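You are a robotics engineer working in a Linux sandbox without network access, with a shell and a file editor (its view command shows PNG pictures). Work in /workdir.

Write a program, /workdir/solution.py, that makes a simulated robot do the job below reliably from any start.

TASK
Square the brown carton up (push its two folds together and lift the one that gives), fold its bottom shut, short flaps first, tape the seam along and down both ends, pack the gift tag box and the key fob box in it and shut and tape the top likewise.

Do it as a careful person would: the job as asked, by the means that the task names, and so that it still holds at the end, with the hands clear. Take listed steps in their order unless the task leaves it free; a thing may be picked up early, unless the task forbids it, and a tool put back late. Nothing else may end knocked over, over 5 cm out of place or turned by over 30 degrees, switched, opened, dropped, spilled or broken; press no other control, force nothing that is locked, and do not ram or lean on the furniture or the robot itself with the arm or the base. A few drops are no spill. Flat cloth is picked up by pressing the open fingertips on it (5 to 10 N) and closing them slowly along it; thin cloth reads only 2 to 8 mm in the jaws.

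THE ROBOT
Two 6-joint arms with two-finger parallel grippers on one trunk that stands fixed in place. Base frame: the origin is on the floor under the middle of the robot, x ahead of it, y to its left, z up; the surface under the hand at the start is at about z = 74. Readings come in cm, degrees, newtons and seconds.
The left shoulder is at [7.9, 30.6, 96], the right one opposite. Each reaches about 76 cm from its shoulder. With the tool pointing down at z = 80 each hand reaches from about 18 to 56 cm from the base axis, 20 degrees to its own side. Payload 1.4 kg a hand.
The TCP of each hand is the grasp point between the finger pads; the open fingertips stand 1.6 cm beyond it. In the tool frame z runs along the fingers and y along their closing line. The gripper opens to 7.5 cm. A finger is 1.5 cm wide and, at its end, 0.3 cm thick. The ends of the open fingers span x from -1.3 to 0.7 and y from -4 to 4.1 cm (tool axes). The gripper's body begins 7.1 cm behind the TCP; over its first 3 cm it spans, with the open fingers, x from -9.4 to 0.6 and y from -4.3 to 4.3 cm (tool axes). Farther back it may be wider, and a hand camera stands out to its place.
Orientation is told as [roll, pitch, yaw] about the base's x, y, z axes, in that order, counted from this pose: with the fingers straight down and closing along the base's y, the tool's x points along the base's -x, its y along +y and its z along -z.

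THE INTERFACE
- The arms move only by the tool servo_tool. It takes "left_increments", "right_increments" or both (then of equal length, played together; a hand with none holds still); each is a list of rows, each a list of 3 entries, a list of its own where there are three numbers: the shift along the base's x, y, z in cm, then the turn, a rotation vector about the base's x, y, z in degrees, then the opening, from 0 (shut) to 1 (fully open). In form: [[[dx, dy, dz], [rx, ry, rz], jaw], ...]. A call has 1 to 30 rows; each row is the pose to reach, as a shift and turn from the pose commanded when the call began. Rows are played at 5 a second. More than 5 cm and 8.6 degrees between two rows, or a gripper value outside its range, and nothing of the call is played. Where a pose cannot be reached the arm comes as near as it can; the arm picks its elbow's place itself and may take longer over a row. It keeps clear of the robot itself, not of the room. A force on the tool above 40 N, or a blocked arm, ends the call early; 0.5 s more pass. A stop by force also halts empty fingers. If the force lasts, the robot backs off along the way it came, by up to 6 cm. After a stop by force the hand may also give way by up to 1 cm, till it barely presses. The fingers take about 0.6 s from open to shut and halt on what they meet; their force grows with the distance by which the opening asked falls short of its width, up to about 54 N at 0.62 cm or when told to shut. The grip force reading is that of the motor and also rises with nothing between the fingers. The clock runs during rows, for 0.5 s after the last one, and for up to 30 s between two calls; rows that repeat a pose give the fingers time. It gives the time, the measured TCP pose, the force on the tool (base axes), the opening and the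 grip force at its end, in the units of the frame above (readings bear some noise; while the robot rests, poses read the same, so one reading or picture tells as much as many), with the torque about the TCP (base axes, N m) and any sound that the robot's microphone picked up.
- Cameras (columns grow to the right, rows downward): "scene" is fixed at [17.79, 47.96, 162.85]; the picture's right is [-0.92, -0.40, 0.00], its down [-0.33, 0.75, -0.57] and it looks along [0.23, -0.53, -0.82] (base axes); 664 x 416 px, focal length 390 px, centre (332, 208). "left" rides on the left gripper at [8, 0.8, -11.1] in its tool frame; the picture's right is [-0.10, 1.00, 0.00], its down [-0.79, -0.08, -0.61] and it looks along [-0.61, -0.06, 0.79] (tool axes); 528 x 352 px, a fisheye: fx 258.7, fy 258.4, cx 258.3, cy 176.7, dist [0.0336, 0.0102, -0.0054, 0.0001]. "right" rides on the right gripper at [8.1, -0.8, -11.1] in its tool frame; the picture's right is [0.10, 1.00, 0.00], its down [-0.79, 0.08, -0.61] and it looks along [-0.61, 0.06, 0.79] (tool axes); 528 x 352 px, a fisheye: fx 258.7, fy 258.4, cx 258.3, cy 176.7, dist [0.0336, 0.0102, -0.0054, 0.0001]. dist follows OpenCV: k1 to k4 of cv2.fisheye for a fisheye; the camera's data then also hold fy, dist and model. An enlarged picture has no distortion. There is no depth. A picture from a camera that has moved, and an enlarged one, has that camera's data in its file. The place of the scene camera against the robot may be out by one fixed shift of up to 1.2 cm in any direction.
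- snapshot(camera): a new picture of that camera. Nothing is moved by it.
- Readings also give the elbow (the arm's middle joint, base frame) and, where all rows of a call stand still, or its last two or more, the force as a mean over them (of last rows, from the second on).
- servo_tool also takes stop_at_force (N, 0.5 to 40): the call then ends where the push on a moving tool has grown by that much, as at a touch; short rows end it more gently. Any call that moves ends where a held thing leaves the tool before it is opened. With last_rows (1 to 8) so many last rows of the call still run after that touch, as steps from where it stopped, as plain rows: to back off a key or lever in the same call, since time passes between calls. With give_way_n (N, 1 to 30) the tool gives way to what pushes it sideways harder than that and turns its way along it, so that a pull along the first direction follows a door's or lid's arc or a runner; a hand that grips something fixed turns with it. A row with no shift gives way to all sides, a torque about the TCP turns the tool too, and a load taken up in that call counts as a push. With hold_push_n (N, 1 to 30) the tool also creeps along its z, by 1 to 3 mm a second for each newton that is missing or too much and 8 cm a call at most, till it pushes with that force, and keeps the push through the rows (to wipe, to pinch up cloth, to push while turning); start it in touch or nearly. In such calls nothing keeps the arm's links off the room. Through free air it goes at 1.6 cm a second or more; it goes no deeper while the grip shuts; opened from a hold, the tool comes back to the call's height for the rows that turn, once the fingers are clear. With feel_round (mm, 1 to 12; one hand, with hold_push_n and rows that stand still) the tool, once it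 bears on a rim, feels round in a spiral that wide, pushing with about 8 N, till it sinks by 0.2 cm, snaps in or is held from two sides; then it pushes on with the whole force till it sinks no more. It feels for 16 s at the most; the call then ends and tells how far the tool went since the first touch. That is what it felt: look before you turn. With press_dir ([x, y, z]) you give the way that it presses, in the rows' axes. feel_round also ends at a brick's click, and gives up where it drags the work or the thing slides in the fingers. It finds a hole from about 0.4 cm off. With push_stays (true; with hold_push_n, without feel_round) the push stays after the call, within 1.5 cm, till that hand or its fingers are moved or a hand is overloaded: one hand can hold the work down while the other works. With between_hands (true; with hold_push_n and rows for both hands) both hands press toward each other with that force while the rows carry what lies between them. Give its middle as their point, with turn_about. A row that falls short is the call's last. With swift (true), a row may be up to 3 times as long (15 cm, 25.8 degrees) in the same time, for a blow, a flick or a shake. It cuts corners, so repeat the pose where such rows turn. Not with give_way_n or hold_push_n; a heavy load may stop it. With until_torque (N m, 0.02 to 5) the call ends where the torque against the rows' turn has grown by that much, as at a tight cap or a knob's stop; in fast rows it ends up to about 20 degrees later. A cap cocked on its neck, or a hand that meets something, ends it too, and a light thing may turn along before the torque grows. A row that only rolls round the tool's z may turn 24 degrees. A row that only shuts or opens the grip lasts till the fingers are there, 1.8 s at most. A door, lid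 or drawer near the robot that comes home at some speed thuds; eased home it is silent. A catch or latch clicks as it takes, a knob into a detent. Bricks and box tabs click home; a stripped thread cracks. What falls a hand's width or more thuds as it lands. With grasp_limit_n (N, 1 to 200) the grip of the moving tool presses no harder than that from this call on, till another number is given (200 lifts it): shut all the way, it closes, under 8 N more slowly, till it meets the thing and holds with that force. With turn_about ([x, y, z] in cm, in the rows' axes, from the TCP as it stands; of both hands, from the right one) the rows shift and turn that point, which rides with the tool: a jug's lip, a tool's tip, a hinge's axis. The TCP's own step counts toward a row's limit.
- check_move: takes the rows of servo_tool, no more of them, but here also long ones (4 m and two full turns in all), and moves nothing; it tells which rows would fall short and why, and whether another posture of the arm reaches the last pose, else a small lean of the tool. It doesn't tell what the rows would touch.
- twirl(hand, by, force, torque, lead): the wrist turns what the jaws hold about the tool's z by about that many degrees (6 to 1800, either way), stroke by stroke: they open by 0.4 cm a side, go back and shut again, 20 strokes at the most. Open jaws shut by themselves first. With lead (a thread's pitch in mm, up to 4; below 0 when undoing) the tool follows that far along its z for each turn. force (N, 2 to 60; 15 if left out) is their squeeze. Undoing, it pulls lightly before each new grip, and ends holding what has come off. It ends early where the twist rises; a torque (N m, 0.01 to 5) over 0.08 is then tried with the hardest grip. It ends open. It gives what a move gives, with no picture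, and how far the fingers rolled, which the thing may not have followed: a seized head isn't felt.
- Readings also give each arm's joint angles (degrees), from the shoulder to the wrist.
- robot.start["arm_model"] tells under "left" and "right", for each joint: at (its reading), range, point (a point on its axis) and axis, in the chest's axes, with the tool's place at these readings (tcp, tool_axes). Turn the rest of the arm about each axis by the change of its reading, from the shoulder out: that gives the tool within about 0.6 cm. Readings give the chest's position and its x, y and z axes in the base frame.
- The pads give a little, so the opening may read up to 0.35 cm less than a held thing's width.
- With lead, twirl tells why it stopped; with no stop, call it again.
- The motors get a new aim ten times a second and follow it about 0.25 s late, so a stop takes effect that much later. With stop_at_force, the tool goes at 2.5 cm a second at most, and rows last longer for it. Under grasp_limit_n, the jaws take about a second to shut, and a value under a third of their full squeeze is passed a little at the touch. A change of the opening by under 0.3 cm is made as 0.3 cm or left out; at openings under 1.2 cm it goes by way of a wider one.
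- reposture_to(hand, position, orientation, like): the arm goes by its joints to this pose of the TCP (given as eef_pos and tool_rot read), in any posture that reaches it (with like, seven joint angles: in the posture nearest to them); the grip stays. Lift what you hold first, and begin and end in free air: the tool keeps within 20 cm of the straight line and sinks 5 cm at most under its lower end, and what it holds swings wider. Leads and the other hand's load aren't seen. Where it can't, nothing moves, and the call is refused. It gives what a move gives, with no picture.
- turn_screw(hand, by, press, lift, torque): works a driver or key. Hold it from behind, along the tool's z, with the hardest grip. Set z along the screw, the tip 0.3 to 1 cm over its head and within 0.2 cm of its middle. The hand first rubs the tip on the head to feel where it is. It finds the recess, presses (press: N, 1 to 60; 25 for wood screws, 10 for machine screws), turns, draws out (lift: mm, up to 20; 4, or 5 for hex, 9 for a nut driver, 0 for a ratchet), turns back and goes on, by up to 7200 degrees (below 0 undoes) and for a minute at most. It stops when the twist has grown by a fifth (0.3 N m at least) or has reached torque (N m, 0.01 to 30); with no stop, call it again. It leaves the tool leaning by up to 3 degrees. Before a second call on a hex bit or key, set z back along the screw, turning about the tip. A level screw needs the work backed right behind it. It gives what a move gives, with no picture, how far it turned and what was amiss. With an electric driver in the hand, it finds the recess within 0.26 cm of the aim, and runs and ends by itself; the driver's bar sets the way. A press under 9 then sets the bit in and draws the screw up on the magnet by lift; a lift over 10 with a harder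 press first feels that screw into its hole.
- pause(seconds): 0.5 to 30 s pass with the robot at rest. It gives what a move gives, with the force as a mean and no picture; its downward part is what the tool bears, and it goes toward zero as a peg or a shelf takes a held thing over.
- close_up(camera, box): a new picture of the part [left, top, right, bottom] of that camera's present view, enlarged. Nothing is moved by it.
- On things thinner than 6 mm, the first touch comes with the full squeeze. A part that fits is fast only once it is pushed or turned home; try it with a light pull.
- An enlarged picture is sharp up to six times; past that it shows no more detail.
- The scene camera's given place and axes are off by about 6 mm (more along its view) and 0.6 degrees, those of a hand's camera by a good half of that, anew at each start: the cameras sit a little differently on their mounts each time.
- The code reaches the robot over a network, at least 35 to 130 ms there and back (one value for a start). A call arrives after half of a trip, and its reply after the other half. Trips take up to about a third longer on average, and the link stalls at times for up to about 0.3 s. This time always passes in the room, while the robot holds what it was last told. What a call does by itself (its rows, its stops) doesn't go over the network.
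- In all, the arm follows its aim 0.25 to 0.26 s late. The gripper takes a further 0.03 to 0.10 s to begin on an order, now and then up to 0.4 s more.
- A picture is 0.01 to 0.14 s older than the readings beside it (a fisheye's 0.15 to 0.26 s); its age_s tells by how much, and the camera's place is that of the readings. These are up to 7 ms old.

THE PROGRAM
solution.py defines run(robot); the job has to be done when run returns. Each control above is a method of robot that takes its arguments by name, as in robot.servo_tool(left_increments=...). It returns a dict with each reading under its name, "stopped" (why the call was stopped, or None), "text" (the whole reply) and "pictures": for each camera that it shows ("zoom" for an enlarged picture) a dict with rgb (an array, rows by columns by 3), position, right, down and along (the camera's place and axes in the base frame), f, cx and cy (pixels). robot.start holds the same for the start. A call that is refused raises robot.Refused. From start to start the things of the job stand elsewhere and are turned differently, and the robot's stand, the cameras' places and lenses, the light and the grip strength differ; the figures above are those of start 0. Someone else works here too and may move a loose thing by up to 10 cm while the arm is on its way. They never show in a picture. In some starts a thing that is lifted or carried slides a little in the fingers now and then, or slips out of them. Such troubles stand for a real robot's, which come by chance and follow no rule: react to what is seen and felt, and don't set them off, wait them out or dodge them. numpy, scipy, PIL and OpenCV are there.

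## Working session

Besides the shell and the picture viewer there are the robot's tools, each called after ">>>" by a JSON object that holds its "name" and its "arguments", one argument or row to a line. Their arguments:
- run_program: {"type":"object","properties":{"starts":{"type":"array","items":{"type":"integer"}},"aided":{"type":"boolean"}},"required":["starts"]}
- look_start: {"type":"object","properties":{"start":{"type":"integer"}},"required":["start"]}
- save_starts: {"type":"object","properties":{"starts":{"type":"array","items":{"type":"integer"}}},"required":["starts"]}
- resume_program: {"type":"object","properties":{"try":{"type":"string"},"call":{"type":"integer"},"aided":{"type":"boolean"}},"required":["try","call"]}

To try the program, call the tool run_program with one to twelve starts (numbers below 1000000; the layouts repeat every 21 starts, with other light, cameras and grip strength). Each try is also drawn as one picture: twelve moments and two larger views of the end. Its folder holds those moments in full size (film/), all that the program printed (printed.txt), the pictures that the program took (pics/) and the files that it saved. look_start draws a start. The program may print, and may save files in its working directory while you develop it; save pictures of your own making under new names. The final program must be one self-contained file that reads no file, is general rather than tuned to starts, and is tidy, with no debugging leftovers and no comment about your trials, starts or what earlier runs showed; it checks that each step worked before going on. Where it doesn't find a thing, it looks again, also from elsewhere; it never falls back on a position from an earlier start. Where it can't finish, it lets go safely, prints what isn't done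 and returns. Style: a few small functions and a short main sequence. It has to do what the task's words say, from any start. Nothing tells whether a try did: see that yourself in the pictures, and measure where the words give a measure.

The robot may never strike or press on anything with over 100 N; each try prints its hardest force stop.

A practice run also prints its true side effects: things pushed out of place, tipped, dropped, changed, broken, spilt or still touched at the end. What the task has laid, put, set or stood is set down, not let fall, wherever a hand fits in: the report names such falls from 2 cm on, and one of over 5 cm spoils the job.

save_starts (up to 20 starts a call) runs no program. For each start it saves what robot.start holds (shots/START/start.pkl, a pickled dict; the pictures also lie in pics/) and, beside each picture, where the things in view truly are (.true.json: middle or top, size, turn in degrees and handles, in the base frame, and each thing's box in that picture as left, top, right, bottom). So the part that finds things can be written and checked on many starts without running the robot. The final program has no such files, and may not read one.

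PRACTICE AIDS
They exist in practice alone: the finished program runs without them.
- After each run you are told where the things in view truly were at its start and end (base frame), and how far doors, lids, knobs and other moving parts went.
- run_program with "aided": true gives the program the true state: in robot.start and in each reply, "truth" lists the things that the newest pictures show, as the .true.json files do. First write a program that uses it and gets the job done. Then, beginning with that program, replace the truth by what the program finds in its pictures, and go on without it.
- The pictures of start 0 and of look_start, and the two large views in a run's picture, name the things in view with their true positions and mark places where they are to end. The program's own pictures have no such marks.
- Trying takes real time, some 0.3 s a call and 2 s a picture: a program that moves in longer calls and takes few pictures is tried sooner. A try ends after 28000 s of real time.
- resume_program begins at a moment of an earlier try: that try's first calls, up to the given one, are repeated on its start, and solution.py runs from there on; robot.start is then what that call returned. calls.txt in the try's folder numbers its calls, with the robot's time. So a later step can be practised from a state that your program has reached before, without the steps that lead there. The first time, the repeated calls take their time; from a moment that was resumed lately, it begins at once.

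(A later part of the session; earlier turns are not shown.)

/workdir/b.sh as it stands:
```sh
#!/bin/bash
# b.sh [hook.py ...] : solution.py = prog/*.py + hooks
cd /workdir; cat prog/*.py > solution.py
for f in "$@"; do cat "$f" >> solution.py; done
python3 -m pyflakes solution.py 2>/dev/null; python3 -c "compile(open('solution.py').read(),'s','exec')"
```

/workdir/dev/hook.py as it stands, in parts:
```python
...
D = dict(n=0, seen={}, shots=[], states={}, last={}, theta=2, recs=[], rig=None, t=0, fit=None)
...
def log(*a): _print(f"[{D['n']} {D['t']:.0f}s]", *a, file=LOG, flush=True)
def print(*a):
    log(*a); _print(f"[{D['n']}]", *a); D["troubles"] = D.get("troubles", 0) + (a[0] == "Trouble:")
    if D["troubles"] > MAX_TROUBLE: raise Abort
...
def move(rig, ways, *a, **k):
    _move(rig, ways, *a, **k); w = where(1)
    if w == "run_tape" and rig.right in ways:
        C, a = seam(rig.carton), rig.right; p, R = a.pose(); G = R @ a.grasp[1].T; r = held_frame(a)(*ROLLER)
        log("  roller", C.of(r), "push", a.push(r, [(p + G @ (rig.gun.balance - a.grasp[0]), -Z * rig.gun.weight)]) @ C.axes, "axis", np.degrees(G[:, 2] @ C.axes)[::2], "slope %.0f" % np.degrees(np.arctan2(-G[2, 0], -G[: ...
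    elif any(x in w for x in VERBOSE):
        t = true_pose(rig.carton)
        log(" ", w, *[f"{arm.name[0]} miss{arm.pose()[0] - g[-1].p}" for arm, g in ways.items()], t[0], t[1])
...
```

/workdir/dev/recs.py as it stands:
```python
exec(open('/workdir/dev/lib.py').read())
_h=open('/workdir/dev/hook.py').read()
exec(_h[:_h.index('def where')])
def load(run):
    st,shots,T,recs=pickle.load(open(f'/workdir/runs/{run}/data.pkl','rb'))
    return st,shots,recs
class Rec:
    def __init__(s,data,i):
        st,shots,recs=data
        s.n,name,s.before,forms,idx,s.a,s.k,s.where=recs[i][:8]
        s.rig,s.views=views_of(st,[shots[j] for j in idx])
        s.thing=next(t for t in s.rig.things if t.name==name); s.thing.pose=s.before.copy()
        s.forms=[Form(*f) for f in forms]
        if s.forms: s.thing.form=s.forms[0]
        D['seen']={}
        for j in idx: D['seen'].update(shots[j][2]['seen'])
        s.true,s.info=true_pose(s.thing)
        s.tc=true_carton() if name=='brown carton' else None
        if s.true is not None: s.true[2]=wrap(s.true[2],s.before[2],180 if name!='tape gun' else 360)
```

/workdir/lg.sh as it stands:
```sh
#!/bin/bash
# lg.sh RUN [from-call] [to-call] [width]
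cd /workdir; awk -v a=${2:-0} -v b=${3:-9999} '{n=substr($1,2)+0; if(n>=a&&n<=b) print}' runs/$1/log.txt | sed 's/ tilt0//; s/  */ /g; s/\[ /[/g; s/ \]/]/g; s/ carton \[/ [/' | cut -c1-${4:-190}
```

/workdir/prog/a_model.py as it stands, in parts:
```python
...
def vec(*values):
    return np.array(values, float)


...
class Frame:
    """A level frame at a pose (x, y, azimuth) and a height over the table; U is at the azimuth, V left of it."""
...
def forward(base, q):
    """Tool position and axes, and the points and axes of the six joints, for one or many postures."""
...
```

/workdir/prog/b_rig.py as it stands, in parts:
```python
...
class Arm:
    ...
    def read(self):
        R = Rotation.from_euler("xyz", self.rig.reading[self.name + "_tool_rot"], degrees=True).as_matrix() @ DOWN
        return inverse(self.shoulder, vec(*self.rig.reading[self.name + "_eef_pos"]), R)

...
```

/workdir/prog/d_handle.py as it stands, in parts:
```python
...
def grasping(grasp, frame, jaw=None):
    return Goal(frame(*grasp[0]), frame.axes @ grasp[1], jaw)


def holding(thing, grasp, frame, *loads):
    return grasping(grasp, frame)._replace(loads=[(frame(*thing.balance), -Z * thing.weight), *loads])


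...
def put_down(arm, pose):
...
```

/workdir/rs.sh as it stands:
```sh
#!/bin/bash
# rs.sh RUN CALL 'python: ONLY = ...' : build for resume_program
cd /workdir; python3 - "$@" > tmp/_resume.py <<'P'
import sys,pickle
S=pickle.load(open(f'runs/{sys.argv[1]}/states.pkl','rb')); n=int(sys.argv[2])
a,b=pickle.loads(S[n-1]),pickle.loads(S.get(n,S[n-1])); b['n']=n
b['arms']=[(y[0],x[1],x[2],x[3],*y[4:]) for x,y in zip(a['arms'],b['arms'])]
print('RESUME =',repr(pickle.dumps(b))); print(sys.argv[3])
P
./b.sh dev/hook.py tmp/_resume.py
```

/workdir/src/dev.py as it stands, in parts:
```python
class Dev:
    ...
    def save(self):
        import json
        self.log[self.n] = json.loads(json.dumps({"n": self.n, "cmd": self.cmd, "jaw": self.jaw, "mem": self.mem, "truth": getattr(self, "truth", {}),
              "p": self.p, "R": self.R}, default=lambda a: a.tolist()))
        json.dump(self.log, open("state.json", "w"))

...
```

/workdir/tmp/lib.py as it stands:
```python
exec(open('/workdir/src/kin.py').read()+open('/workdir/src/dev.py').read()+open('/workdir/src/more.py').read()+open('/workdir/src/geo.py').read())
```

```bash
cd /workdir && for r in 107_start24 107_start62 111_start21 111_start22 111_start23 111_start25 103_start27; do echo $r; ./lg.sh $r 0 9999 150 | grep -B3 -A2 -E "crease l .* F[BT](1|2|3)[0-9] " | grep -E "crease l|confirm" | head -12; done
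```

```text
107_start24
[243 430s] confirm<take_flap #23 132/0.87 d0.5 st89,41,-0,98 [51.9 -20.4 98.8] err [0.3 -0.5 1.3] z86.6 th87 RB95 BB44 LB95
[247 437s] crease l miss[0.8 -0.3 1.8] [52.2 -19. -81.7] z87.7 tilt5 th90 FB19 RB95 BB44 LB95
[248 440s] crease l miss[0.3 -0.1 0.7] [51.2 -19.1 -81.9] z87.1 tilt2 th88 FB80 RB95 BB44 LB95
[250 448s] crease l miss[0.1 -0. 0.2] [51.1 -18.9 -82.7] z86.6 th87 FB43 RB95 BB44 LB95
[462 868s] confirm<take_flap #52 108/0.73 d0.4 st94,42,-2,97 [51. -20.2 96.2] err [0.3 -0.1 0.8] z79.2 th87 FB90 RB92 RT96 BB90 BT44 LB90 LT84
[466 875s] crease l miss[0.3 -0.3 1.3] [51.4 -19.8 97.9] z79.7 tilt3 th89 FB90 FT22 RB92 RT96 BB90 BT41 LB90 LT85
[467 878s] crease l miss[0.2 -0.1 0.2] [51.3 -19.7 97.5] z79.3 th89 FB90 FT81 RB92 RT96 BB90 BT41 LB90 LT89
[469 885s] crease l miss[0.3 -0.1 0.3] [51.4 -19.5 97.2] z79.2 th89 FB90 FT42 RB92 RT96 BB90 BT41 LB90 LT87
107_start62
[292 518s] confirm<take_flap #29 116/0.78 d0.4 st90,39,-1,97 [52.1 -19.6 99.2] err [0.3 0.1 1.4] z86.6 th87 RB96 BB44 LB95
[296 525s] crease l miss[1. -0.2 1.7] [52.5 -19.2 -81.5] z87.6 tilt5 th91 FB19 RB96 BB44 LB95
[297 528s] crease l miss[0.3 -0.2 0.9] [51.5 -19.4 -81.9] z87.3 tilt4 th88 FB78 RB96 BB44 LB95
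[299 536s] crease l miss[0. 0. 0.1] [51.2 -19.2 -82.7] z86.6 th87 FB43 RB96 BB44 LB95
111_start21
[265 484s] confirm<take_flap #25 113/0.72 d0.6 st90,40,0,97 [51.7 -19.5 98.8] err [0.7 -0.1 1.1] z86.6 th87 RB96 BB44 LB96
[269 491s] crease l miss[1.1 -0.1 1.7] [52.1 -19.2 -81.5] z87.7 tilt6 th91 FB18 RB96 BB44 LB96
[270 494s] crease l miss[0.4 -0.2 0.8] [51.4 -19.4 -81.7] z87.2 tilt3 th89 FB79 RB96 BB44 LB96
[272 502s] crease l miss[-0.1 0.1 -0.] [50.8 -19.2 -82.6] z86.6 th87 FB43 RB96 BB44 LB96
[498 959s] confirm<take_flap #56 116/0.76 d1.1 st93,40,-1,98 [51.2 -21.4 96.8] err [0.6 -1.4 1.3] z79.2 th87 FB90 RB92 RT96 BB90 BT44 LB90 LT84
[502 967s] crease l miss[0.4 -0.3 1.3] [51.2 -18.5 98.2] z79.8 tilt5 th89 FB90 FT21 RB92 RT96 BB90 BT42 LB90 LT85
111_start22
[242 414s] confirm<take_flap #23 101/0.64 d0.8 st89,38,-1,98 [51.9 -20.7 98.4] err [1. -1. 1.2] z86.6 th87 RB95 BB44 LB95
[246 421s] crease l miss[0.9 -0.1 1.7] [51.5 -18.4 -81.5] z87.8 tilt6 th90 FB19 RB95 BB44 LB95
[247 424s] crease l miss[1.8 0.2 5.] [51.5 -19.1 -79.8] z89.8 tilt21 th89 FB52 RB95 BB44 LB95
[249 432s] crease l miss[-0.1 -0.1 0.2] [50.2 -18.7 -83.1] z86.8 tilt1 th87 FB42 RB95 BB44 BT3 LB95
[597 1190s] confirm<take_flap #69 91/0.61 d0.6 st93,40,-1,97 [50.9 -19.9 96.5] err [0.7 -0.1 1.1] z79.2 th87 FB90 RB92 RT96 BB90 BT44 LB90 LT84
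[601 1197s] crease l miss[0.4 -0.2 1.2] [51.1 -19.7 98.2] z79.8 tilt5 th89 FB90 FT22 RB92 RT96 BB90 BT41 LB90 LT85
[602 1200s] crease l miss[0.1 -0.1 0.1] [51. -19.7 97.2] z79.3 tilt1 th89 FB90 FT82 RB92 RT96 BB90 BT41 LB90 LT89
[604 1208s] crease l miss[0.2 -0.1 0.1] [51.1 -19.6 96.9] z79.3 th89 FB90 FT42 RB92 RT96 BB90 BT41 LB90 LT87
111_start23
[286 504s] confirm<take_flap #29 91/0.56 d0.5 st89,36,-1,97 [51.9 -19.3 97.7] err [0.7 -0. 0.1] z86.6 th87 RB95 BB43 LB95
[290 512s] crease l miss[1. -0.2 1.5] [52. -19.2 -80.9] z87.6 tilt5 th90 FB21 RB95 BB43 LB95
[291 514s] crease l miss[0.2 -0.2 0.9] [51. -19.4 -81.5] z87.2 tilt4 th88 FB79 RB95 BB43 LB95
[293 522s] crease l miss[-0.1 0. -0.1] [50.6 -19.2 -83.] z86.7 th87 FB45 RB95 BB43 LB95
[519 976s] confirm<take_flap #61 77/0.50 d0.4 st94,35,-2,97 [51.3 -20.4 96.8] err [0.5 -0.1 0.2] z79.2 th87 FB90 RB92 RT96 BB90 BT42 LB90 LT84
[523 983s] crease l miss[0.4 -0.2 1.1] [51.4 -19.8 98.6] z79.7 tilt4 th89 FB90 FT24 RB92 RT96 BB90 BT39 LB90 LT85
[524 986s] crease l miss[0.2 -0.2 0.3] [51.3 -19.8 98.1] z79.4 tilt1 th89 FB90 FT82 RB92 RT96 BB90 BT39 LB90 LT89
[526 994s] crease l miss[0.2 -0. -0.] [51.2 -19.6 97.5] z79.3 th89 FB90 FT44 RB92 RT96 BB90 BT39 LB90 LT87
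111_start25
[239 425s] confirm<take_flap #23 129/0.82 d0.5 st88,39,-0,98 [51.8 -20.8 98.7] err [0.4 -0.9 1.1] z86.6 th87 RB96 BB44 LB96
[243 433s] crease l miss[0.8 -0.3 1.6] [52.1 -18.6 -81.6] z87.6 tilt5 th90 FB20 RB96 BB44 LB96
[244 436s] crease l miss[1.9 0.1 5.3] [52. -19.4 -80.] z89.9 tilt22 th90 FB51 RB96 BB44 LB96
[246 444s] crease l miss[0. -0.2 0.2] [51. -18.9 -82.8] z86.8 tilt1 th87 FB42 RB95 BB44 LB96
[490 916s] confirm<take_flap #57 105/0.67 d0.4 st94,40,-5,97 [51.2 -20.7 96.3] err [0.4 -0.2 0.1] z79.2 th87 FB90 RB92 RT96 BB90 BT43 LB90 LT84
[494 924s] crease l miss[0.1 -0.2 1.] [51.3 -19.7 98.5] z79.7 tilt4 th89 FB90 FT24 RB92 RT96 BB90 BT41 LB90 LT85
[495 927s] crease l miss[0.1 -0. 0.3] [51.6 -19.7 97.7] z79.3 tilt1 th89 FB90 FT82 RB92 RT96 BB90 BT41 LB90 LT89
[497 935s] crease l miss[0.1 -0.1 -0.] [51.6 -19.5 97.8] z79.3 th89 FB90 FT44 RB92 RT96 BB90 BT41 LB90 LT87
103_start27
[225 397s] confirm<take_flap #20 126/0.81 d0.6 st89,41,-0,98 [51.9 -19.5 100.5] err [0.6 -0.1 2.6] z86.6 th87 RB96 BB44 LB96
[229 404s] crease l miss[1.1 -0.2 1.6] [52.4 -18.9 -81.7] z87.7 tilt6 th92 FB19 RB96 BB44 LB96
[230 407s] crease l miss[0.3 -0.2 0.7] [51.5 -19. -82.1] z87.2 tilt3 th90 FB80 RB96 BB44 LB96
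[232 415s] crease l miss[0.2 0. 0.] [51.3 -18.9 -82.6] z86.6 th88 FB43 RB96 BB44 LB96
```

View /workdir/runs/111_start22/film.png

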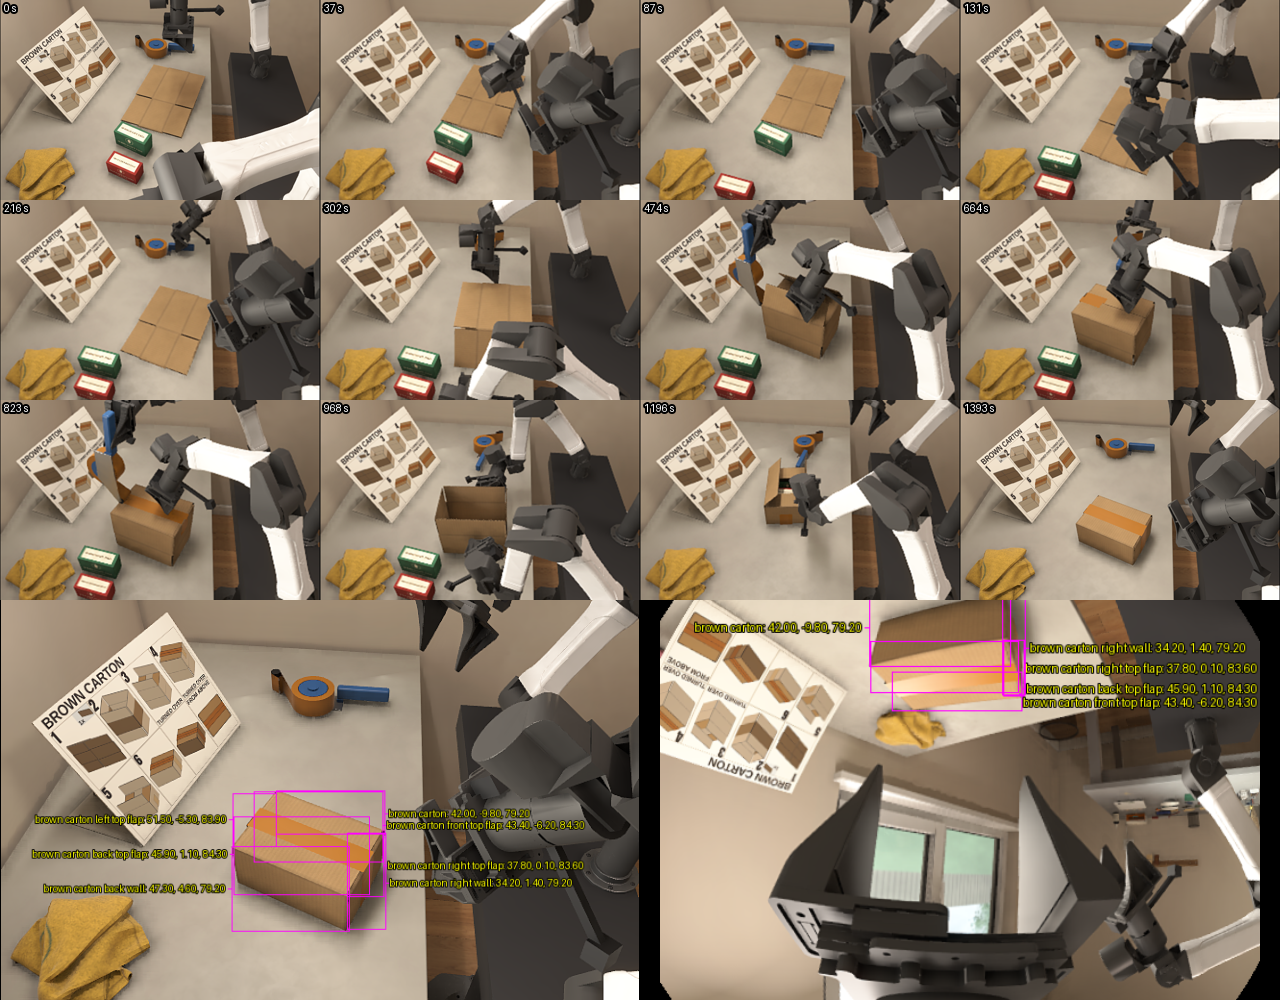

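```bash
cd /workdir && cat dev/shots.py tmp/v1.py; ./lg.sh 111_start22 398 440 170;  for r in 21 22 23 25; do echo $r; ./lg.sh 111_start$r | grep heard | sed 's/run_tape<tape_shut heard: //; s/ [0-9]*s\]/]/' | tr '\n' ' '; echo; done
```

```text
"""shots.py RUN:call,call ... -> tmp/m.png of the raw pictures at those calls (turned upright)"""
exec(open('/workdir/dev/recs.py').read())
ims=[]; A=[a for a in sys.argv[1:] if ':' in a]; O=[a for a in sys.argv[1:] if ':' not in a]
for a in A:
    run,c=a.split(':'); shots=load(run)[1]; lo,hi=(map(int,c.split('-'))) if '-' in c else (0,0)
    for h,p,r in shots:
        if (lo<=r['n']<=hi) if hi else str(r['n']) in c.split(','):
            im=np.ascontiguousarray(np.uint8(p['rgb'])[::-1,::-1]); cv2.putText(im,f"{run[-2:]} {r['n']} {h}",(40,24),0,.7,(255,255,0),2); ims.append(im)
sheet(ims,int(O[0]) if O else 3,float(O[1]) if len(O)>1 else 1.2)
exec(open('/workdir/dev/recs.py').read())
ims=[]
for a in sys.argv[1:]:
    run,ii=a.split(':'); data=load(run)
    for i in map(int,ii.split(',')):
        r=Rec(data,i); ok=recognise(r.thing,r.views,r.forms,*r.a,**r.k); print(run,i,ok,r.thing.pose,r.true)
        for v in r.views:
            e=v.evidence[r.thing.colour]
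            ims+=[cv2.resize(draw(v,[r.thing]),None,fx=.5,fy=.5,interpolation=cv2.INTER_AREA)[::-1,::-1],np.dstack([np.clip(-e,0,1)*120,np.clip(e,0,1)*255,e*0])[::-1,::-1]]
sheet(ims,2,.9)
[398 787s] shut_flaps l miss[-1.6 0.3 -0.3] [44.9 -1.1 -18.9] z86.6 th88 FB90 RB95 BB90 BT3 LB95
[401 789s] find<shut_flaps #43 140/0.88 d0.3 st87,88,87,98 [45.3 -1.4 161.7] err [0.4 -0.3 0.6] z86.6 th88 FB90 RB95 BB90 BT3 LB95
[404 794s] confirm<take #44 88/0.77 d0.1 gun [44.5 -46.6 -106.6] err [-0.1 -0.8 0.4] 
[409 816s] run_tape<tape_shut heard: rip, rip
[409 816s] roller [-11.5 0.4 -0.6] push [5.3 -0.5 0.2] axis [0.1 0.8] slope 89 slack 23 [44.9 -1.1 -18.9] z86.6 th
[410 822s] run_tape<tape_shut heard: rip
[411 823s] roller [-9.9 0.2 1.2] push [0.2 -0.7 -5.9] axis [0. 0.6] slope 87 slack 27 [44.9 -1.1 -18.9] z86.6 th
[412 825s] roller [-8.5 0.1 1.2] push [0.5 -0.4 -6.1] axis [0.6 0.1] slope 86 slack 33 [44.9 -1.1 -18.9] z86.6 th
[413 830s] run_tape l miss[0.1 -0. 0.] [44.9 -1.1 -18.9] z86.6 th88 FB90 BB90 BT3 LB95
[415 839s] run_tape<tape_shut heard: rip, rip, rip, rip
[416 846s] run_tape<tape_shut heard: rip, rip, rip, rip
[417 848s] run_tape<tape_shut heard: rip
[417 848s] roller [9.5 0.3 1.2] push [-0.6 -1. -7.] axis [0.7 0.6] slope 44 slack 35 [44.9 -1.2 -18.7] z86.6 th
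[419 854s] run_tape l miss[-0.4 0.2 -0.4] [44.9 -1.2 -18.7] z86.6 th88 FB90 BB90 LB95
[420 861s] roller [12.9 -0.1 -1.2] push [-0.5 -0.8 -0.7] axis [0.1 -0.2] slope 44 slack 32 [44.9 -1.2 -18.8] z86.6 th
[421 865s] run_tape<tape_shut heard: rip, rip
[421 865s] roller [12. -0.3 -4.8] push [-7.5 -0.8 -1.2] axis [0.7 -1.1] slope 43 slack 25 [44.9 -1.2 -18.7] z86.6 th
[422 867s] roller [15. -0.1 -5.5] push [0.2 0.4 0.2] axis [0. -0.1] slope 44 slack 26 [44.9 -1.2 -18.7] z86.6 th
[423 871s] run_tape l miss[0.1 0.1 0.1] [44.9 -1.2 -18.6] z86.6 th88 FB90 BB90 LB95
[425 877s] run_tape<tape_shut heard: snap
[425 877s] roller [20.4 -0.1 4.2] push [-0.1 0. -0.2] axis [-0.1 -0.4] slope 75 slack 35 [44.9 -1.2 -18.6] z86.6 th
[432 893s] find<tape_shut #45 63/0.66 d0.2 gun [47. -45.8 -101.4] err [-0. -0.3 -0.4] 
[438 900s] find<tape_shut #46 311/0.85 d0.3 st87,89,87,98 [45.3 -1.7 161.1] err [0.5 -0.4 -0.2] z86.6 th88 FB90 RB95 BB90 LB95
[438 900s] ===== packing the boxes
21
[296] rip, rip [297] rip, rip [299] rip [302] rip, rip, rip, rip [303] rip, rip, rip, rip [304] rip [308] rip, rip [312] snap 
22
[319] rip, rip [322] rip [325] rip, rip [327] snap [363] rip, rip [364] rip [369] rip, rip, rip, rip [370] rip, rip, rip, rip [371] rip [375] rip, rip [379] snap [409] rip, rip [410] rip [415] rip, rip, rip, rip [416] rip, rip, rip, rip [417] rip [421] rip, rip [425] snap [628] rip, rip, rip [629] rip [631] rip [634] rip, rip, rip [635] rip, rip, rip, rip [636] rip [640] rip, rip, snap, rip [644] snap 
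23
[317] rip, rip, rip [319] rip [322] rip, rip, rip, rip [323] rip, rip, rip [324] rip [327] rip [328] rip, rip [332] snap [550] rip, rip [551] rip [553] rip [556] rip, rip, rip, rip [557] rip, rip, rip, rip [558] rip [562] rip, rip, snap, rip [566] snap 
25
[302] rip, rip [303] rip [305] rip [308] rip, rip, rip [309] rip, rip, rip, rip, rip [310] rip [314] rip, rip [318] snap [521] rip, rip [522] rip [524] rip [527] rip, rip, rip, rip [528] rip, rip, rip, rip [529] rip [533] rip, rip, snap, rip [537] snap 
```

```bash
cd /workdir && ls runs/111_start25/film runs/111_start25/pics | head -30; ./lg.sh 107_start24 | grep heard | sed 's/run_tape<tape_shut heard: //; s/ [0-9]*s\]/]/' | tr '\n' ' '; ./lg.sh 111_start25 528 540; python3 dev/shots.py 111_start25:544-552 111_start23:573-581 3 1.0
```

```text
runs/111_start25/film:
00_0s.png
01_33s.png
02_80s.png
03_121s.png
04_176s.png
05_253s.png
06_390s.png
07_544s.png
08_678s.png
09_793s.png
10_978s.png
11_1104s.png

runs/111_start25/pics:
000_left.json
000_left.png
000_right.json
000_right.png
000_scene.json
000_scene.png
002_left.json
002_left.png
004_right.json
004_right.png
008_left.json
008_left.png
011_right.json
011_right.png
015_right.json
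[274] rip, rip [275] rip [277] rip [280] rip, rip, rip, rip [281] rip, rip, rip, rip [282] rip [285] rip [286] rip, rip [290] snap [493] rip, rip [494] rip [496] rip [499] rip, rip, rip, rip [500] rip, rip, rip, rip [501] rip [505] rip, rip, snap, rip [509] snap [528 1015s] run_tape<tape_shut heard: rip, rip, rip, rip
[529 1017s] run_tape<tape_shut heard: rip
[529 1017s] roller [9.4 0.6 1.3] push [-0.7 -1. -6.8] axis [0.6 0.6] slope 44 slack 32 [44.8 -2.3 159.8] z79.2 th
[531 1024s] run_tape l miss[-0.3 0.3 -0.1] [44.8 -2.3 159.8] z79.2 th89 FB90 FT90 RT95 BB90 BT90 LB90 LT90
[532 1030s] roller [13.1 -0.1 -1.3] push [-1.2 -1.3 -1.2] axis [-0.2 -0.2] slope 44 slack 30 [44.8 -2.3 159.8] z79.2 th
[533 1034s] run_tape<tape_shut heard: rip, rip, snap, rip
[533 1034s] roller [11.6 0.3 -5.1] push [-6.4 -0.2 -0.5] axis [0.9 0.] slope 43 slack 25 [44.8 -2.3 159.8] z79.2 th
[534 1036s] roller [14.9 0.2 -5.5] push [-0. -0.1 -0.1] axis [-0.1 0.1] slope 44 slack 25 [44.8 -2.3 159.8] z79.2 th
[535 1040s] run_tape l miss[-0.1 0. -0.6] [44.8 -2.3 159.9] z79.2 th89 FB90 FT90 RT95 BB90 BT90 LB90 LT90
[537 1047s] run_tape<tape_shut heard: snap
[537 1047s] roller [20.5 -0.2 3.8] push [0.2 1.9 2.1] axis [-0.3 -0.1] slope 75 slack 33 [44.8 -2.4 159.9] z79.2 th
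```

View /workdir/tmp/m.png

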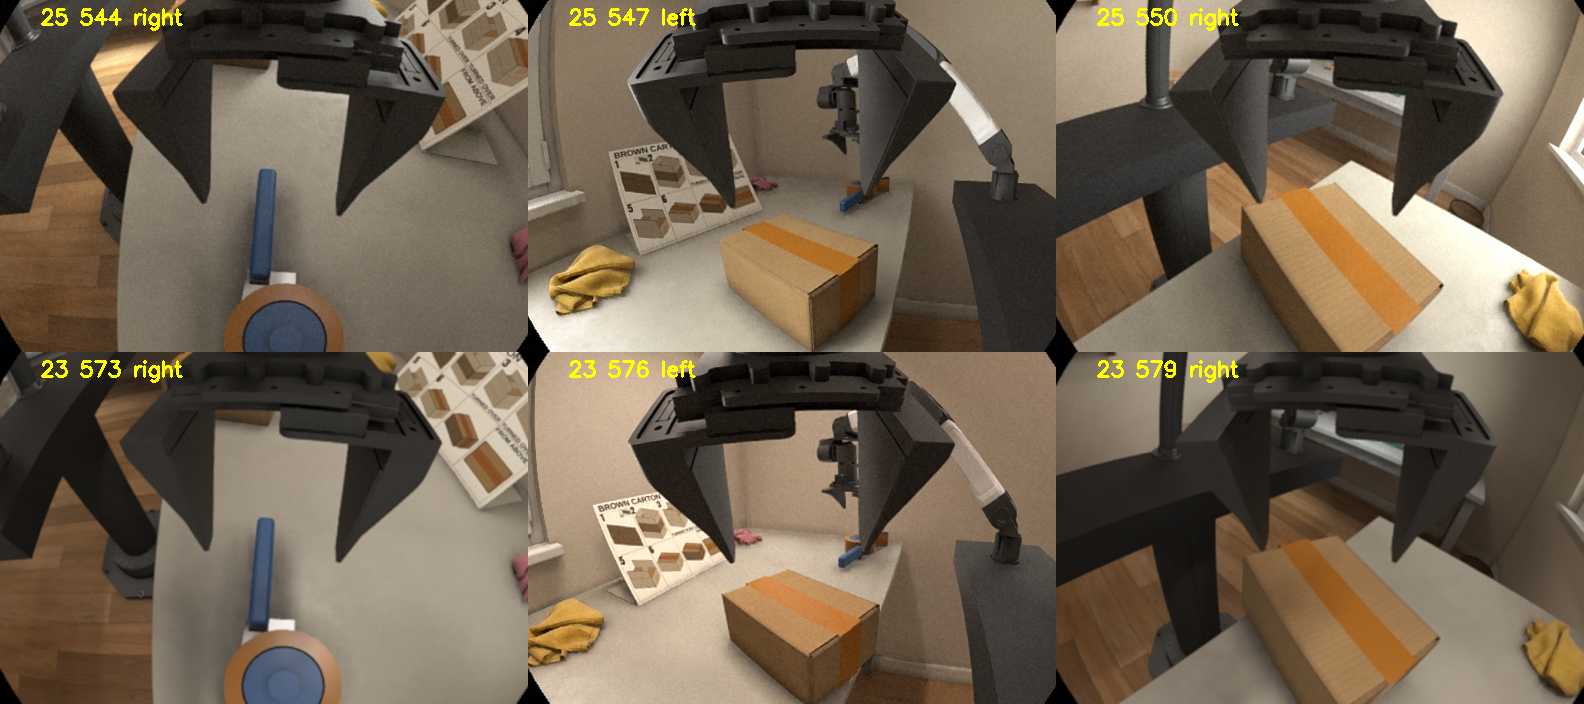

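```bash
cd /workdir && cat > tmp/t10.py <<'E'
exec(open('/workdir/dev/lib.py').read())
S=pickle.load(open('/workdir/runs/111_start21/states.pkl','rb'))
for n in list(range(68,76))+list(range(85,93))+list(range(53,60)):
    s=pickle.loads(S[n]); print(n,[ (a[1].round(1),round(a[3],2)) for a in s['arms']])
E
python3 tmp/t10.py; sed -n 68,76p runs/111_start21/calls.txt; for r in 107_start24 107_start62 111_start21 111_start22 111_start23 111_start25 103_start27 103_start41; do echo $r; ./lg.sh $r | grep push_folds | sed 's/.*\] z/z/' | tr '\n' ';'; echo; done
```

```text
68 [(array([-11.5, -37.1, 107.6,  70.6,  21.7,  24.7]), 1.0), (array([ 21.8,  55.7,  74.3,   2.7,  -9.9, -10.4]), 1.0)]
69 [(array([-11.5, -37.1, 107.6,  70.6,  21.7,  24.7]), 1.0), (array([ 21.8,  55.7,  74.3,   2.7,  -9.9, -10.4]), 0)]
70 [(array([-11.5, -37.1, 107.6,  70.6,  21.7,  24.7]), 1.0), (array([53.8, 58.5, 59.7, 23.9, 36.6, 43.9]), 0)]
71 [(array([-11.5, -37.1, 107.6,  70.6,  21.7,  24.7]), 1.0), (array([53.8, 61.1, 61.5, 22.5, 35.7, 43.9]), 0)]
72 [(array([-11.5, -37.1, 107.6,  70.6,  21.7,  24.7]), 1.0), (array([53.8, 61.1, 61.5, 22.5, 35.7, 43.9]), 0.89)]
73 [(array([-11.2, -37.1, 107.4,  70.7,  21.7,  24.8]), 1.0), (array([53.7, 58.7, 61.6, 20.1, 37.5, 43.6]), 0.89)]
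74 [(array([-11.2, -37.1, 107.4,  70.7,  21.7,  24.8]), 1.0), (array([57. , 50.6, 68.9, 23.1, 39.4, 47. ]), 1)]
75 [(array([-11.2, -37.1, 107.4,  70.7,  21.7,  24.8]), 1.0), (array([57. , 50.6, 68.9, 23.1, 39.4, 47. ]), 1)]
85 [(array([-24.2,  37. , 103.6,   7.9, -11.4, -24.3]), 1.0), (array([ 13.4, -32.2, 100.1,  73.6, -18.9, -25.1]), 1.0)]
86 [(array([-24.2,  37. , 103.6,   7.9, -11.4, -24.3]), 0), (array([ 13.4, -32.2, 100.1,  73.6, -18.9, -25.1]), 1.0)]
87 [(array([-18.3,  53.3,  65.7,  24.5,  -2.3,  -7.6]), 0), (array([ 13.4, -32.2, 100.1,  73.6, -18.9, -25.1]), 1.0)]
88 [(array([-18.3,  56. ,  67.2,  23. ,  -2.2,  -7.6]), 0), (array([ 13.4, -32.2, 100.1,  73.6, -18.9, -25.1]), 1.0)]
89 [(array([-18.3,  56. ,  67.2,  23. ,  -2.2,  -7.6]), 0.89), (array([ 13.4, -32.2, 100.1,  73.6, -18.9, -25.1]), 1.0)]
90 [(array([-18.4,  54. ,  66.3,  22.9,  -1.8,  -7.9]), 0.89), (array([ 14.3, -32.4, 100.3,  73.1, -18.1, -24.3]), 1.0)]
91 [(array([-18.4,  54. ,  66.3,  22.9,  -1.8,  -7.9]), 0.89), (array([  9.6, -27.4,  84.2,  85.7, -20.8, -28.4]), 1.0)]
92 [(array([-18.4,  54. ,  66.3,  22.9,  -1.8,  -7.9]), 0.89), (array([  9.6, -27.4,  84.2,  85.7, -20.8, -28.4]), 1.0)]
53 [(array([-21.2,  51.7,  77.7,  17.2,   6.6,   7.7]), 1.0), (array([ 13.4, -32.2, 100.1,  73.6, -18.9, -25.1]), 1.0)]
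54 [(array([-21.2,  51.7,  77.7,  17.2,   6.6,   7.7]), 0), (array([ 13.4, -32.2, 100.1,  73.6, -18.9, -25.1]), 1.0)]
55 [(array([-8.4, 48.2, 77.7, 17.6,  2.8,  1. ]), 0), (array([ 13.4, -32.2, 100.1,  73.6, -18.9, -25.1]), 1.0)]
56 [(array([-8.4, 51.1, 78.9, 16.2,  2.7,  1. ]), 0), (array([ 13.4, -32.2, 100.1,  73.6, -18.9, -25.1]), 1.0)]
57 [(array([-8.4, 51.1, 78.9, 16.2,  2.7,  1. ]), 0.87), (array([ 13.4, -32.2, 100.1,  73.6, -18.9, -25.1]), 1.0)]
58 [(array([-8.4, 43.4, 73.5, 29.3,  2.7,  1. ]), 0.87), (array([ 13.4, -32.2, 100.1,  73.6, -18.9, -25.1]), 1.0)]
59 [(array([-8.4, 43.4, 73.5, 29.3,  2.7,  1. ]), 0.87), (array([ 13.4, -32.2, 100.1,  73.6, -18.9, -25.1]), 1.0)]
68 101.3 s snapshot
69 104.5 s servo_tool
70 107.1 s servo_tool
71 112.0 s servo_tool
72 114.2 s servo_tool
73 115.7 s servo_tool
74 116.6 s reposture_to
75 118.2 s servo_tool
76 119.1 s reposture_to
107_start24
z75.1 tilt1 th2 ;z75.3 th7 ;z78.0 tilt7 th11 ;z80.6 tilt3 th135 ;z81.9 th91 ;z81.9 th91 ;
107_start62
z75.2 tilt2 th2 ;z75.2 tilt2 th2 ;z78.1 tilt11 th2 ;z74.7 th2 ;z75.1 tilt1 th2 ;z75.3 th7 ;z78.0 tilt7 th11 ;z80.6 tilt3 th135 LT3;z81.2 th65 ;z81.1 th64 ;
111_start21
z75.1 th5 ;z75.3 th7 ;z78.1 tilt7 th11 ;z80.6 tilt3 th135 ;z81.9 th91 ;z81.9 th91 ;
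111_start22
z75.2 tilt2 th2 ;z75.2 th7 ;z78.0 tilt7 th11 ;z80.6 tilt3 th135 LT3;z81.2 th66 ;z81.2 th65 ;
111_start23
z75.1 tilt1 th2 ;z75.2 tilt2 th2 ;z78.0 tilt11 th2 ;z74.7 th2 ;z75.2 th6 ;z75.3 th7 ;z78.2 tilt7 th12 ;z80.6 tilt3 th135 ;z81.2 th65 ;z81.2 th65 ;
111_start25
z75.1 tilt2 th2 ;z75.3 tilt2 th2 ;z78.0 tilt11 th2 ;z80.6 tilt3 th135 ;z81.1 th64 ;z81.1 th64 ;
103_start27
z75.1 th6 ;z75.2 th6 ;z78.0 tilt7 th11 ;z80.6 tilt3 th135 ;z81.9 th91 ;z81.9 th91 ;
103_start41
z75.2 th6 ;z75.3 th7 ;z78.2 tilt7 th11 ;z80.6 tilt3 th135 ;z81.1 th64 ;z81.1 th64 ;
```

```bash
cd /workdir && cat > tmp/t10.py <<'E'
exec(open('/workdir/dev/lib.py').read())
S=pickle.load(open('/workdir/runs/111_start21/states.pkl','rb'))
for ns,k in (((70,71,72,73),1),((87,88,89,90),0)):
  for n in ns:
    s=pickle.loads(S[n]); p,R,*_=forward(vec(6,30-60*k,96),s['arms'][k][1]); print(n,p,R[:,2],R[:,1], s['arms'][k][6] and s['arms'][k][6][0], s['arms'][k][0][:6])
E
python3 tmp/t10.py; cat > tmp/p1.py <<'E'
def probe(rig):
    a=rig.right; t=rig.tags
    def call(control, **options):
        rig.reading = getattr(rig.robot, control)(**options); log("\n".join(l for l in rig.reading["text"].splitlines() if l.startswith("right")), forward(a.shoulder,a.order)[0])
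    rig.call = call
    put_down(a, vec(50,12,0))
ONLY=[("probe",probe)]; tidy_up=lambda rig:0
E
./rs.sh 111_start21 71 "$(cat tmp/p1.py)"
```

```text
70 [47.62 14.27 83.75] [ 0.77  0.05 -0.63] [0.01 1.   0.09] [-1.41  0.    5.25] [-1.56 -0.43  0.42  3.5  -1.71 -1.52]
71 [46.88 13.67 80.24] [ 0.75  0.03 -0.67] [0.01 1.   0.05] [-1.41  0.    5.25] [-1.56 -0.43  0.42  3.5  -1.71 -1.52]
72 [46.88 13.67 80.24] [ 0.75  0.03 -0.67] [0.01 1.   0.05] [-1.41  0.    5.25] [-1.56 -0.43  0.42  3.5  -1.71 -1.52]
73 [48.07 14.23 83.15] [ 0.79  0.05 -0.61] [0.02 1.   0.1 ] [-1.41  0.    5.25] [-1.56 -0.43  0.42  3.5  -1.71 -1.52]
87 [61.38 11.79 83.21] [ 0.58 -0.15 -0.8 ] [ 0.19  0.98 -0.05] [-1.    0.    5.25] [-0.09  2.56  1.27  0.06 -0.97  2.04]
88 [60.52 12.05 79.92] [ 0.54 -0.14 -0.83] [ 0.19  0.98 -0.04] [-1.    0.    5.25] [-0.09  2.56  1.27  0.06 -0.97  2.04]
89 [60.52 12.05 79.92] [ 0.54 -0.14 -0.83] [ 0.19  0.98 -0.04] [-1.    0.    5.25] [-0.09  2.56  1.27  0.06 -0.97  2.04]
90 [61.41 11.47 82.48] [ 0.58 -0.16 -0.8 ] [ 0.19  0.98 -0.06] [-1.    0.    5.25] [-0.09  2.56  1.27  0.06 -0.97  2.04]
```

>>> {"name": "resume_program", "arguments": {
  "try": "111_start21",
  "call": 71,
  "aided": true
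}}

```text
start 21: the program ran to its end; ended at 117 s after 3 calls; force stops 0; side effects: none; picture: runs/112_start21/film.png
truly, at the start (base frame, cm): brown carton middle [45.4, -25.7, 74.2], turned -101.0 degrees; gift tag box middle [63.6, -5.3, 77.7], turned -51.0 degrees; brown carton inside top [41.1, -24.9, 81.8], turned -101.0 degrees; key fob box middle [57.7, 8.7, 77.0], turned 59.0 degrees; brown carton back bottom flap middle [33.8, -38.7, 75.1], turned to 0.0 degrees (shut 90.0, open 0.0); brown carton front bottom flap middle [36.7, -24.0, 74.2], turned to 0.0 degrees (shut 90.0, open 0.0); brown carton left bottom flap middle [37.8, -20.6, 74.8], turned to 0.0 degrees (shut 90.0, open 0.0); brown carton back wall middle [42.5, -40.4, 75.1], turned to 178.0 degrees (shut 90.0, open 0.0); brown carton left wall middle [46.1, -22.3, 74.8], turned to 2.0 degrees (shut 90.0, open 0.0); brown carton back top flap middle [51.2, -42.2, 75.1], turned to 0.0 degrees (shut 90.0, open 0.0); brown carton left top flap middle [54.5, -24.0, 74.8], turned to 0.0 degrees (shut 90.0, open 0.0); brown carton front top flap middle [54.2, -27.5, 74.2], turned to 0.0 degrees (shut 90.0, open 0.0)
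truly, at the end (base frame, cm): brown carton middle [45.4, -25.7, 74.2], turned -101.0 degrees; gift tag box middle [50.3, 12.6, 77.7], turned -88.0 degrees; brown carton inside top [41.1, -24.9, 81.8], turned -101.0 degrees; key fob box middle [61.0, 21.1, 77.0], turned 79.0 degrees; brown carton left bottom flap middle [37.8, -20.6, 74.8], turned to 0.0 degrees (shut 90.0, open 0.0); brown carton left wall middle [46.1, -22.3, 74.8], turned to 2.0 degrees (shut 90.0, open 0.0); brown carton left top flap middle [54.5, -24.0, 74.8], turned to 0.0 degrees (shut 90.0, open 0.0); yellow t-shirt middle [85.4, 12.3, 76.2], its own corners (two of the hem, then the upper outer ends) [[80.3, 10.0, 74.3], [85.8, 12.9, 74.2], [88.6, 6.1, 74.1], [81.0, 23.8, 74.1]], the middle of its top edge [89.9, 15.8, 74.2], 22% lying open; brown carton front bottom flap middle [36.7, -24.0, 74.2], turned to 0.0 degrees (shut 90.0, open 0.0); brown carton front top flap middle [54.2, -27.5, 74.2], turned to 0.0 degrees (shut 90.0, open 0.0)
truly, parts that move: brown carton back bottom flap turns from 90 (shut) to 0 (open) degrees: 0 at the start, 0 to 0 on the way, 0 at the end; brown carton front bottom flap turns from 90 (shut) to 0 (open) degrees: 0 at the start, 0 to 0 on the way, 0 at the end; brown carton left bottom flap turns from 90 (shut) to 0 (open) degrees: 0 at the start, 0 to 0 on the way, 0 at the end; brown carton back wall turns from 90 (shut) to 0 (open) degrees: 178 at the start, 178 to 178 on the way, 178 at the end; brown carton left wall turns from 90 (shut) to 0 (open) degrees: 2 at the start, 2 to 2 on the way, 2 at the end; brown carton back top flap turns from 90 (shut) to 0 (open) degrees: 0 at the start, 0 to 0 on the way, 0 at the end; brown carton left top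 flap turns from 90 (shut) to 0 (open) degrees: 0 at the start, 0 to 0 on the way, 0 at the end; brown carton front top flap turns from 90 (shut) to 0 (open) degrees: 0 at the start, 0 to 0 on the way, 0 at the end
[74] Done.
```

```bash
cd /workdir && cut -c1-200 runs/112_start21/log.txt
```

```text
[71 0s] ===== probe
[72 114s] right_eef_pos: [47.99, 14.4, 83.19]
right_tool_rot: [9.4, -51.4, -8.3]
right_force: [-3.1, -4.7, 5.3]
right_ft_torque: [0.13, 0.04, 0.05]
right_finger_gap: 5.13
right_grip_force: 25.4
right_joint angles: [53.8, 58.9, 0.0, 61.1, 20.7, 127.3, 43.8]
right_elbow: [20.49, -10.21, 109.61]
right joints allow a turn about the tool's z of: [70.0, -160.0] [46.9 13.7 80.2]
[73 116s] grip<put_down right hand out of reach, approached as far as the arm can: row 1 (row 1: the arm can't take that pose from this posture; short by 0.0 cm and 5.0 degre
[73 116s] right_eef_pos: [48.07, 14.25, 83.14]
right_tool_rot: [9.1, -51.7, -8.2]
right_force: [0.0, 0.5, 0.1]
right_mean force: [1.58, 1.89, 0.01]
right_ft_torque: [-0.04, 0.01, 0.0]
right_finger_gap: 6.72
right_grip_force: 0.1
right_joint angles: [53.7, 58.7, 0.0, 61.7, 20.0, 127.6, 43.6]
right_elbow: [20.49, -10.2, 109.7]
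right hand out of reach, approached as far as the arm can: row 1 (row 1: the arm can't take that pose from this posture; short by 0.0 cm and 5.0 degrees)
right joints allow a turn about the tool's z of: [70.0, -160.0] [46.9 13.7 80.2]
[74 117s] right_eef_pos: [46.93, 13.46, 87.73]
right_tool_rot: [8.5, -51.0, -7.6]
right_force: [-5.0, -8.0, -1.1]
right_ft_torque: [0.06, -0.09, 0.0]
right_finger_gap: 6.72
right_grip_force: 0.0
right_joint angles: [54.1, 52.4, 0.0, 62.3, 26.7, 127.4, 44.2]
right_elbow: [19.4, -11.4, 112.1]
right joints allow a turn about the tool's z of: [70.0, -160.0] [46.9 13.7 88.3]
[74 117s] Done.
```

```bash
cd /workdir && cat > tmp/p1.py <<'E'
def probe(rig):
    a=rig.right; t=rig.tags
    def tr(tag):
        r=rig.robot.close_up(camera="scene",box=[60,280,260,416]); cv2.imwrite(f"z{D['n']}.png",r["pictures"]["zoom"]["rgb"][...,::-1])
        log(tag,"read",forward(a.shoulder,a.read())[0],"order",forward(a.shoulder,a.order)[0],"model",a.pose()[0],D["seen"].get("gift tag box"))
    tr("start")
    pose=vec(50,12,0)
    for lift in (1.2,.5,0,-.5):
        a.move(holding(t,a.grasp,Frame(pose,lift))); tr(lift)
    a.move(grasping(a.grasp,Frame(pose))); tr("unloaded")
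ONLY=[("probe",probe)]; tidy_up=lambda rig:0
E
./rs.sh 111_start21 71 "$(cat tmp/p1.py)"; ./lg.sh 111_start21 0 50; ./lg.sh 111_start21 | grep calib
```

```text
[0 0s] ===== finding the things
[34 41s] calib 0.89 L[-0.1 2.6 1.3 0.1 -1. 2. -0.1 0.4 0.8] R[-1.6 -0.4 0.4 3.5 -1.7 -1.5 0.1 -0.4 -0.1] [43.8 -32.9 -102.2] err [-0.1 0.2 -0.9] z74.6 th2 
[37 46s] find<find_things #0 53/0.98 d9.9 gun [43.6 -62.9 8.2] err [-0.3 -0.2 1.2] 
[40 52s] find<find_things #1 134/0.98 d0.3 gun [43.8 -63. 7.7] err [-0.1 -0.3 0.7] 
[43 56s] find<find_things #2 58/0.98 d3.5 tag [63.5 -5.3 37.2] err [-0.1 0. -1.8] z77.7
[46 60s] find<find_things #3 71/1.00 d2.6 fob [57.4 9.1 -31.3] err [-0.3 0.4 -0.3] z77.0
[46 60s] ===== making room
[34 41s] calib 0.89 L[-0.1 2.6 1.3 0.1 -1. 2. -0.1 0.4 0.8] R[-1.6 -0.4 0.4 3.5 -1.7 -1.5 0.1 -0.4 -0.1] [43.8 -32.9 -102.2] err [-0.1 0.2 -0.9] z74.6 th2 
[154 255s] calib 0.79 L[0.2 0.9 0.7 1.3 -0.7 1.9 -0. 0.4 -0.] R[-0.9 0.3 0. 3.8 -1.3 -1.4 0. -0.4 -0.2] [39.8 -10.4 -103.8] err [-0.1 -0. -0.5] z74.6 th2 
```

>>> {"name": "resume_program", "arguments": {
  "try": "111_start21",
  "call": 71,
  "aided": true
}}

```text
start 21: the program ran to its end; ended at 118 s after 11 calls; force stops 0; side effects: order tags is still touched; picture: runs/113_start21/film.png
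truly, at the start (base frame, cm): brown carton middle [45.4, -25.7, 74.2], turned -101.0 degrees; gift tag box middle [63.6, -5.3, 77.7], turned -51.0 degrees; brown carton inside top [41.1, -24.9, 81.8], turned -101.0 degrees; key fob box middle [57.7, 8.7, 77.0], turned 59.0 degrees; brown carton back bottom flap middle [33.8, -38.7, 75.1], turned to 0.0 degrees (shut 90.0, open 0.0); brown carton front bottom flap middle [36.7, -24.0, 74.2], turned to 0.0 degrees (shut 90.0, open 0.0); brown carton left bottom flap middle [37.8, -20.6, 74.8], turned to 0.0 degrees (shut 90.0, open 0.0); brown carton back wall middle [42.5, -40.4, 75.1], turned to 178.0 degrees (shut 90.0, open 0.0); brown carton left wall middle [46.1, -22.3, 74.8], turned to 2.0 degrees (shut 90.0, open 0.0); brown carton back top flap middle [51.2, -42.2, 75.1], turned to 0.0 degrees (shut 90.0, open 0.0); brown carton left top flap middle [54.5, -24.0, 74.8], turned to 0.0 degrees (shut 90.0, open 0.0); brown carton front top flap middle [54.2, -27.5, 74.2], turned to 0.0 degrees (shut 90.0, open 0.0)
truly, at the end (base frame, cm): brown carton middle [45.4, -25.7, 74.2], turned -101.0 degrees; gift tag box middle [50.4, 12.8, 77.8], turned -88.0 degrees; brown carton inside top [41.1, -24.9, 81.8], turned -101.0 degrees; key fob box middle [61.0, 21.1, 77.0], turned 79.0 degrees; brown carton left wall middle [46.1, -22.3, 74.8], turned to 2.0 degrees (shut 90.0, open 0.0); brown carton left bottom flap middle [37.8, -20.6, 74.8], turned to 0.0 degrees (shut 90.0, open 0.0); yellow t-shirt middle [85.4, 12.3, 76.2], its own corners (two of the hem, then the upper outer ends) [[80.3, 10.0, 74.3], [85.8, 12.9, 74.2], [88.6, 6.1, 74.1], [81.0, 23.8, 74.1]], the middle of its top edge [89.9,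 15.8, 74.2], 22% lying open; brown carton left top flap middle [54.5, -24.0, 74.8], turned to 0.0 degrees (shut 90.0, open 0.0); brown carton front bottom flap middle [36.7, -24.0, 74.2], turned to 0.0 degrees (shut 90.0, open 0.0); brown carton front top flap middle [54.2, -27.5, 74.2], turned to 0.0 degrees (shut 90.0, open 0.0)
truly, parts that move: brown carton back bottom flap turns from 90 (shut) to 0 (open) degrees: 0 at the start, 0 to 0 on the way, 0 at the end; brown carton front bottom flap turns from 90 (shut) to 0 (open) degrees: 0 at the start, 0 to 0 on the way, 0 at the end; brown carton left bottom flap turns from 90 (shut) to 0 (open) degrees: 0 at the start, 0 to 0 on the way, 0 at the end; brown carton back wall turns from 90 (shut) to 0 (open) degrees: 178 at the start, 178 to 178 on the way, 178 at the end; brown carton left wall turns from 90 (shut) to 0 (open) degrees: 2 at the start, 2 to 2 on the way, 2 at the end; brown carton back top flap turns from 90 (shut) to 0 (open) degrees: 0 at the start, 0 to 0 on the way, 0 at the end; brown carton left top flap turns from 90 (shut) to 0 (open) degrees: 0 at the start, 0 to 0 on the way, 0 at the end; brown carton front top flap turns from 90 (shut) to 0 (open) degrees: 0 at the start, 0 to 0 on the way, 0 at the end
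[82] Done.
```

```bash
cd /workdir && cut -c1-330 runs/113_start21/log.txt; python3 -c "
from PIL import Image; import glob
F=sorted(glob.glob('runs/113_start21/z*.png')); I=[Image.open(f).resize((600,408)) for f in (F[0],F[-1])]
m=Image.new('RGB',(1200,408)); [m.paste(i,(600*k,0)) for k,i in enumerate(I)]; m.save('tmp/m.png')"
```

```text
[71 0s] ===== probe
[72 0s] start read [47.6 13.8 83.4] order [47.6 14.3 83.8] model [49.4 12.2 82.4] {'name': 'gift tag box', 'centre': [49.8, 12.0, 77.9], 'size': [5.2, 12.5, 7.5], 'yaw': -88.0, 'tilt': 3, 'foot_top_z': [74.0, 81.7]}
[74 113s] 1.2 read [47.6 13.9 83.4] order [47.6 14.3 83.1] model [49.4 12.2 82.4] {'name': 'gift tag box', 'centre': [49.9, 12.1, 77.9], 'size': [5.2, 12.5, 7.5], 'yaw': -88.0, 'tilt': 3, 'foot_top_z': [74.0, 81.7]}
[76 114s] 0.5 read [47.8 14.2 83.4] order [47.6 14.3 82.4] model [49.6 12.5 82.3] {'name': 'gift tag box', 'centre': [50.1, 12.4, 77.8], 'size': [5.2, 12.5, 7.5], 'yaw': -88.0, 'tilt': 2, 'foot_top_z': [74.0, 81.7]}
[78 115s] 0 read [48.  14.3 83.3] order [47.6 14.3 81.9] model [49.7 12.6 82.2] {'name': 'gift tag box', 'centre': [50.2, 12.6, 77.8], 'size': [5.2, 12.5, 7.5], 'yaw': -88.0, 'tilt': 1, 'foot_top_z': [74.0, 81.6]}
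[80 116s] -0.5 read [48.1 14.5 83.3] order [47.6 14.3 81.4] model [49.9 12.8 82.2] {'name': 'gift tag box', 'centre': [50.4, 12.8, 77.8], 'size': [5.2, 12.5, 7.5], 'yaw': -88.0, 'tilt': 1, 'foot_top_z': [74.0, 81.6]}
[82 117s] unloaded read [48.2 14.4 83.2] order [46.9 13.7 80.2] model [50.  12.8 82.1] {'name': 'gift tag box', 'centre': [50.4, 12.8, 77.8], 'size': [5.2, 12.5, 7.5], 'yaw': -88.0, 'tilt': 0, 'foot_top_z': [74.0, 81.5]}
[82 117s] Done.
```

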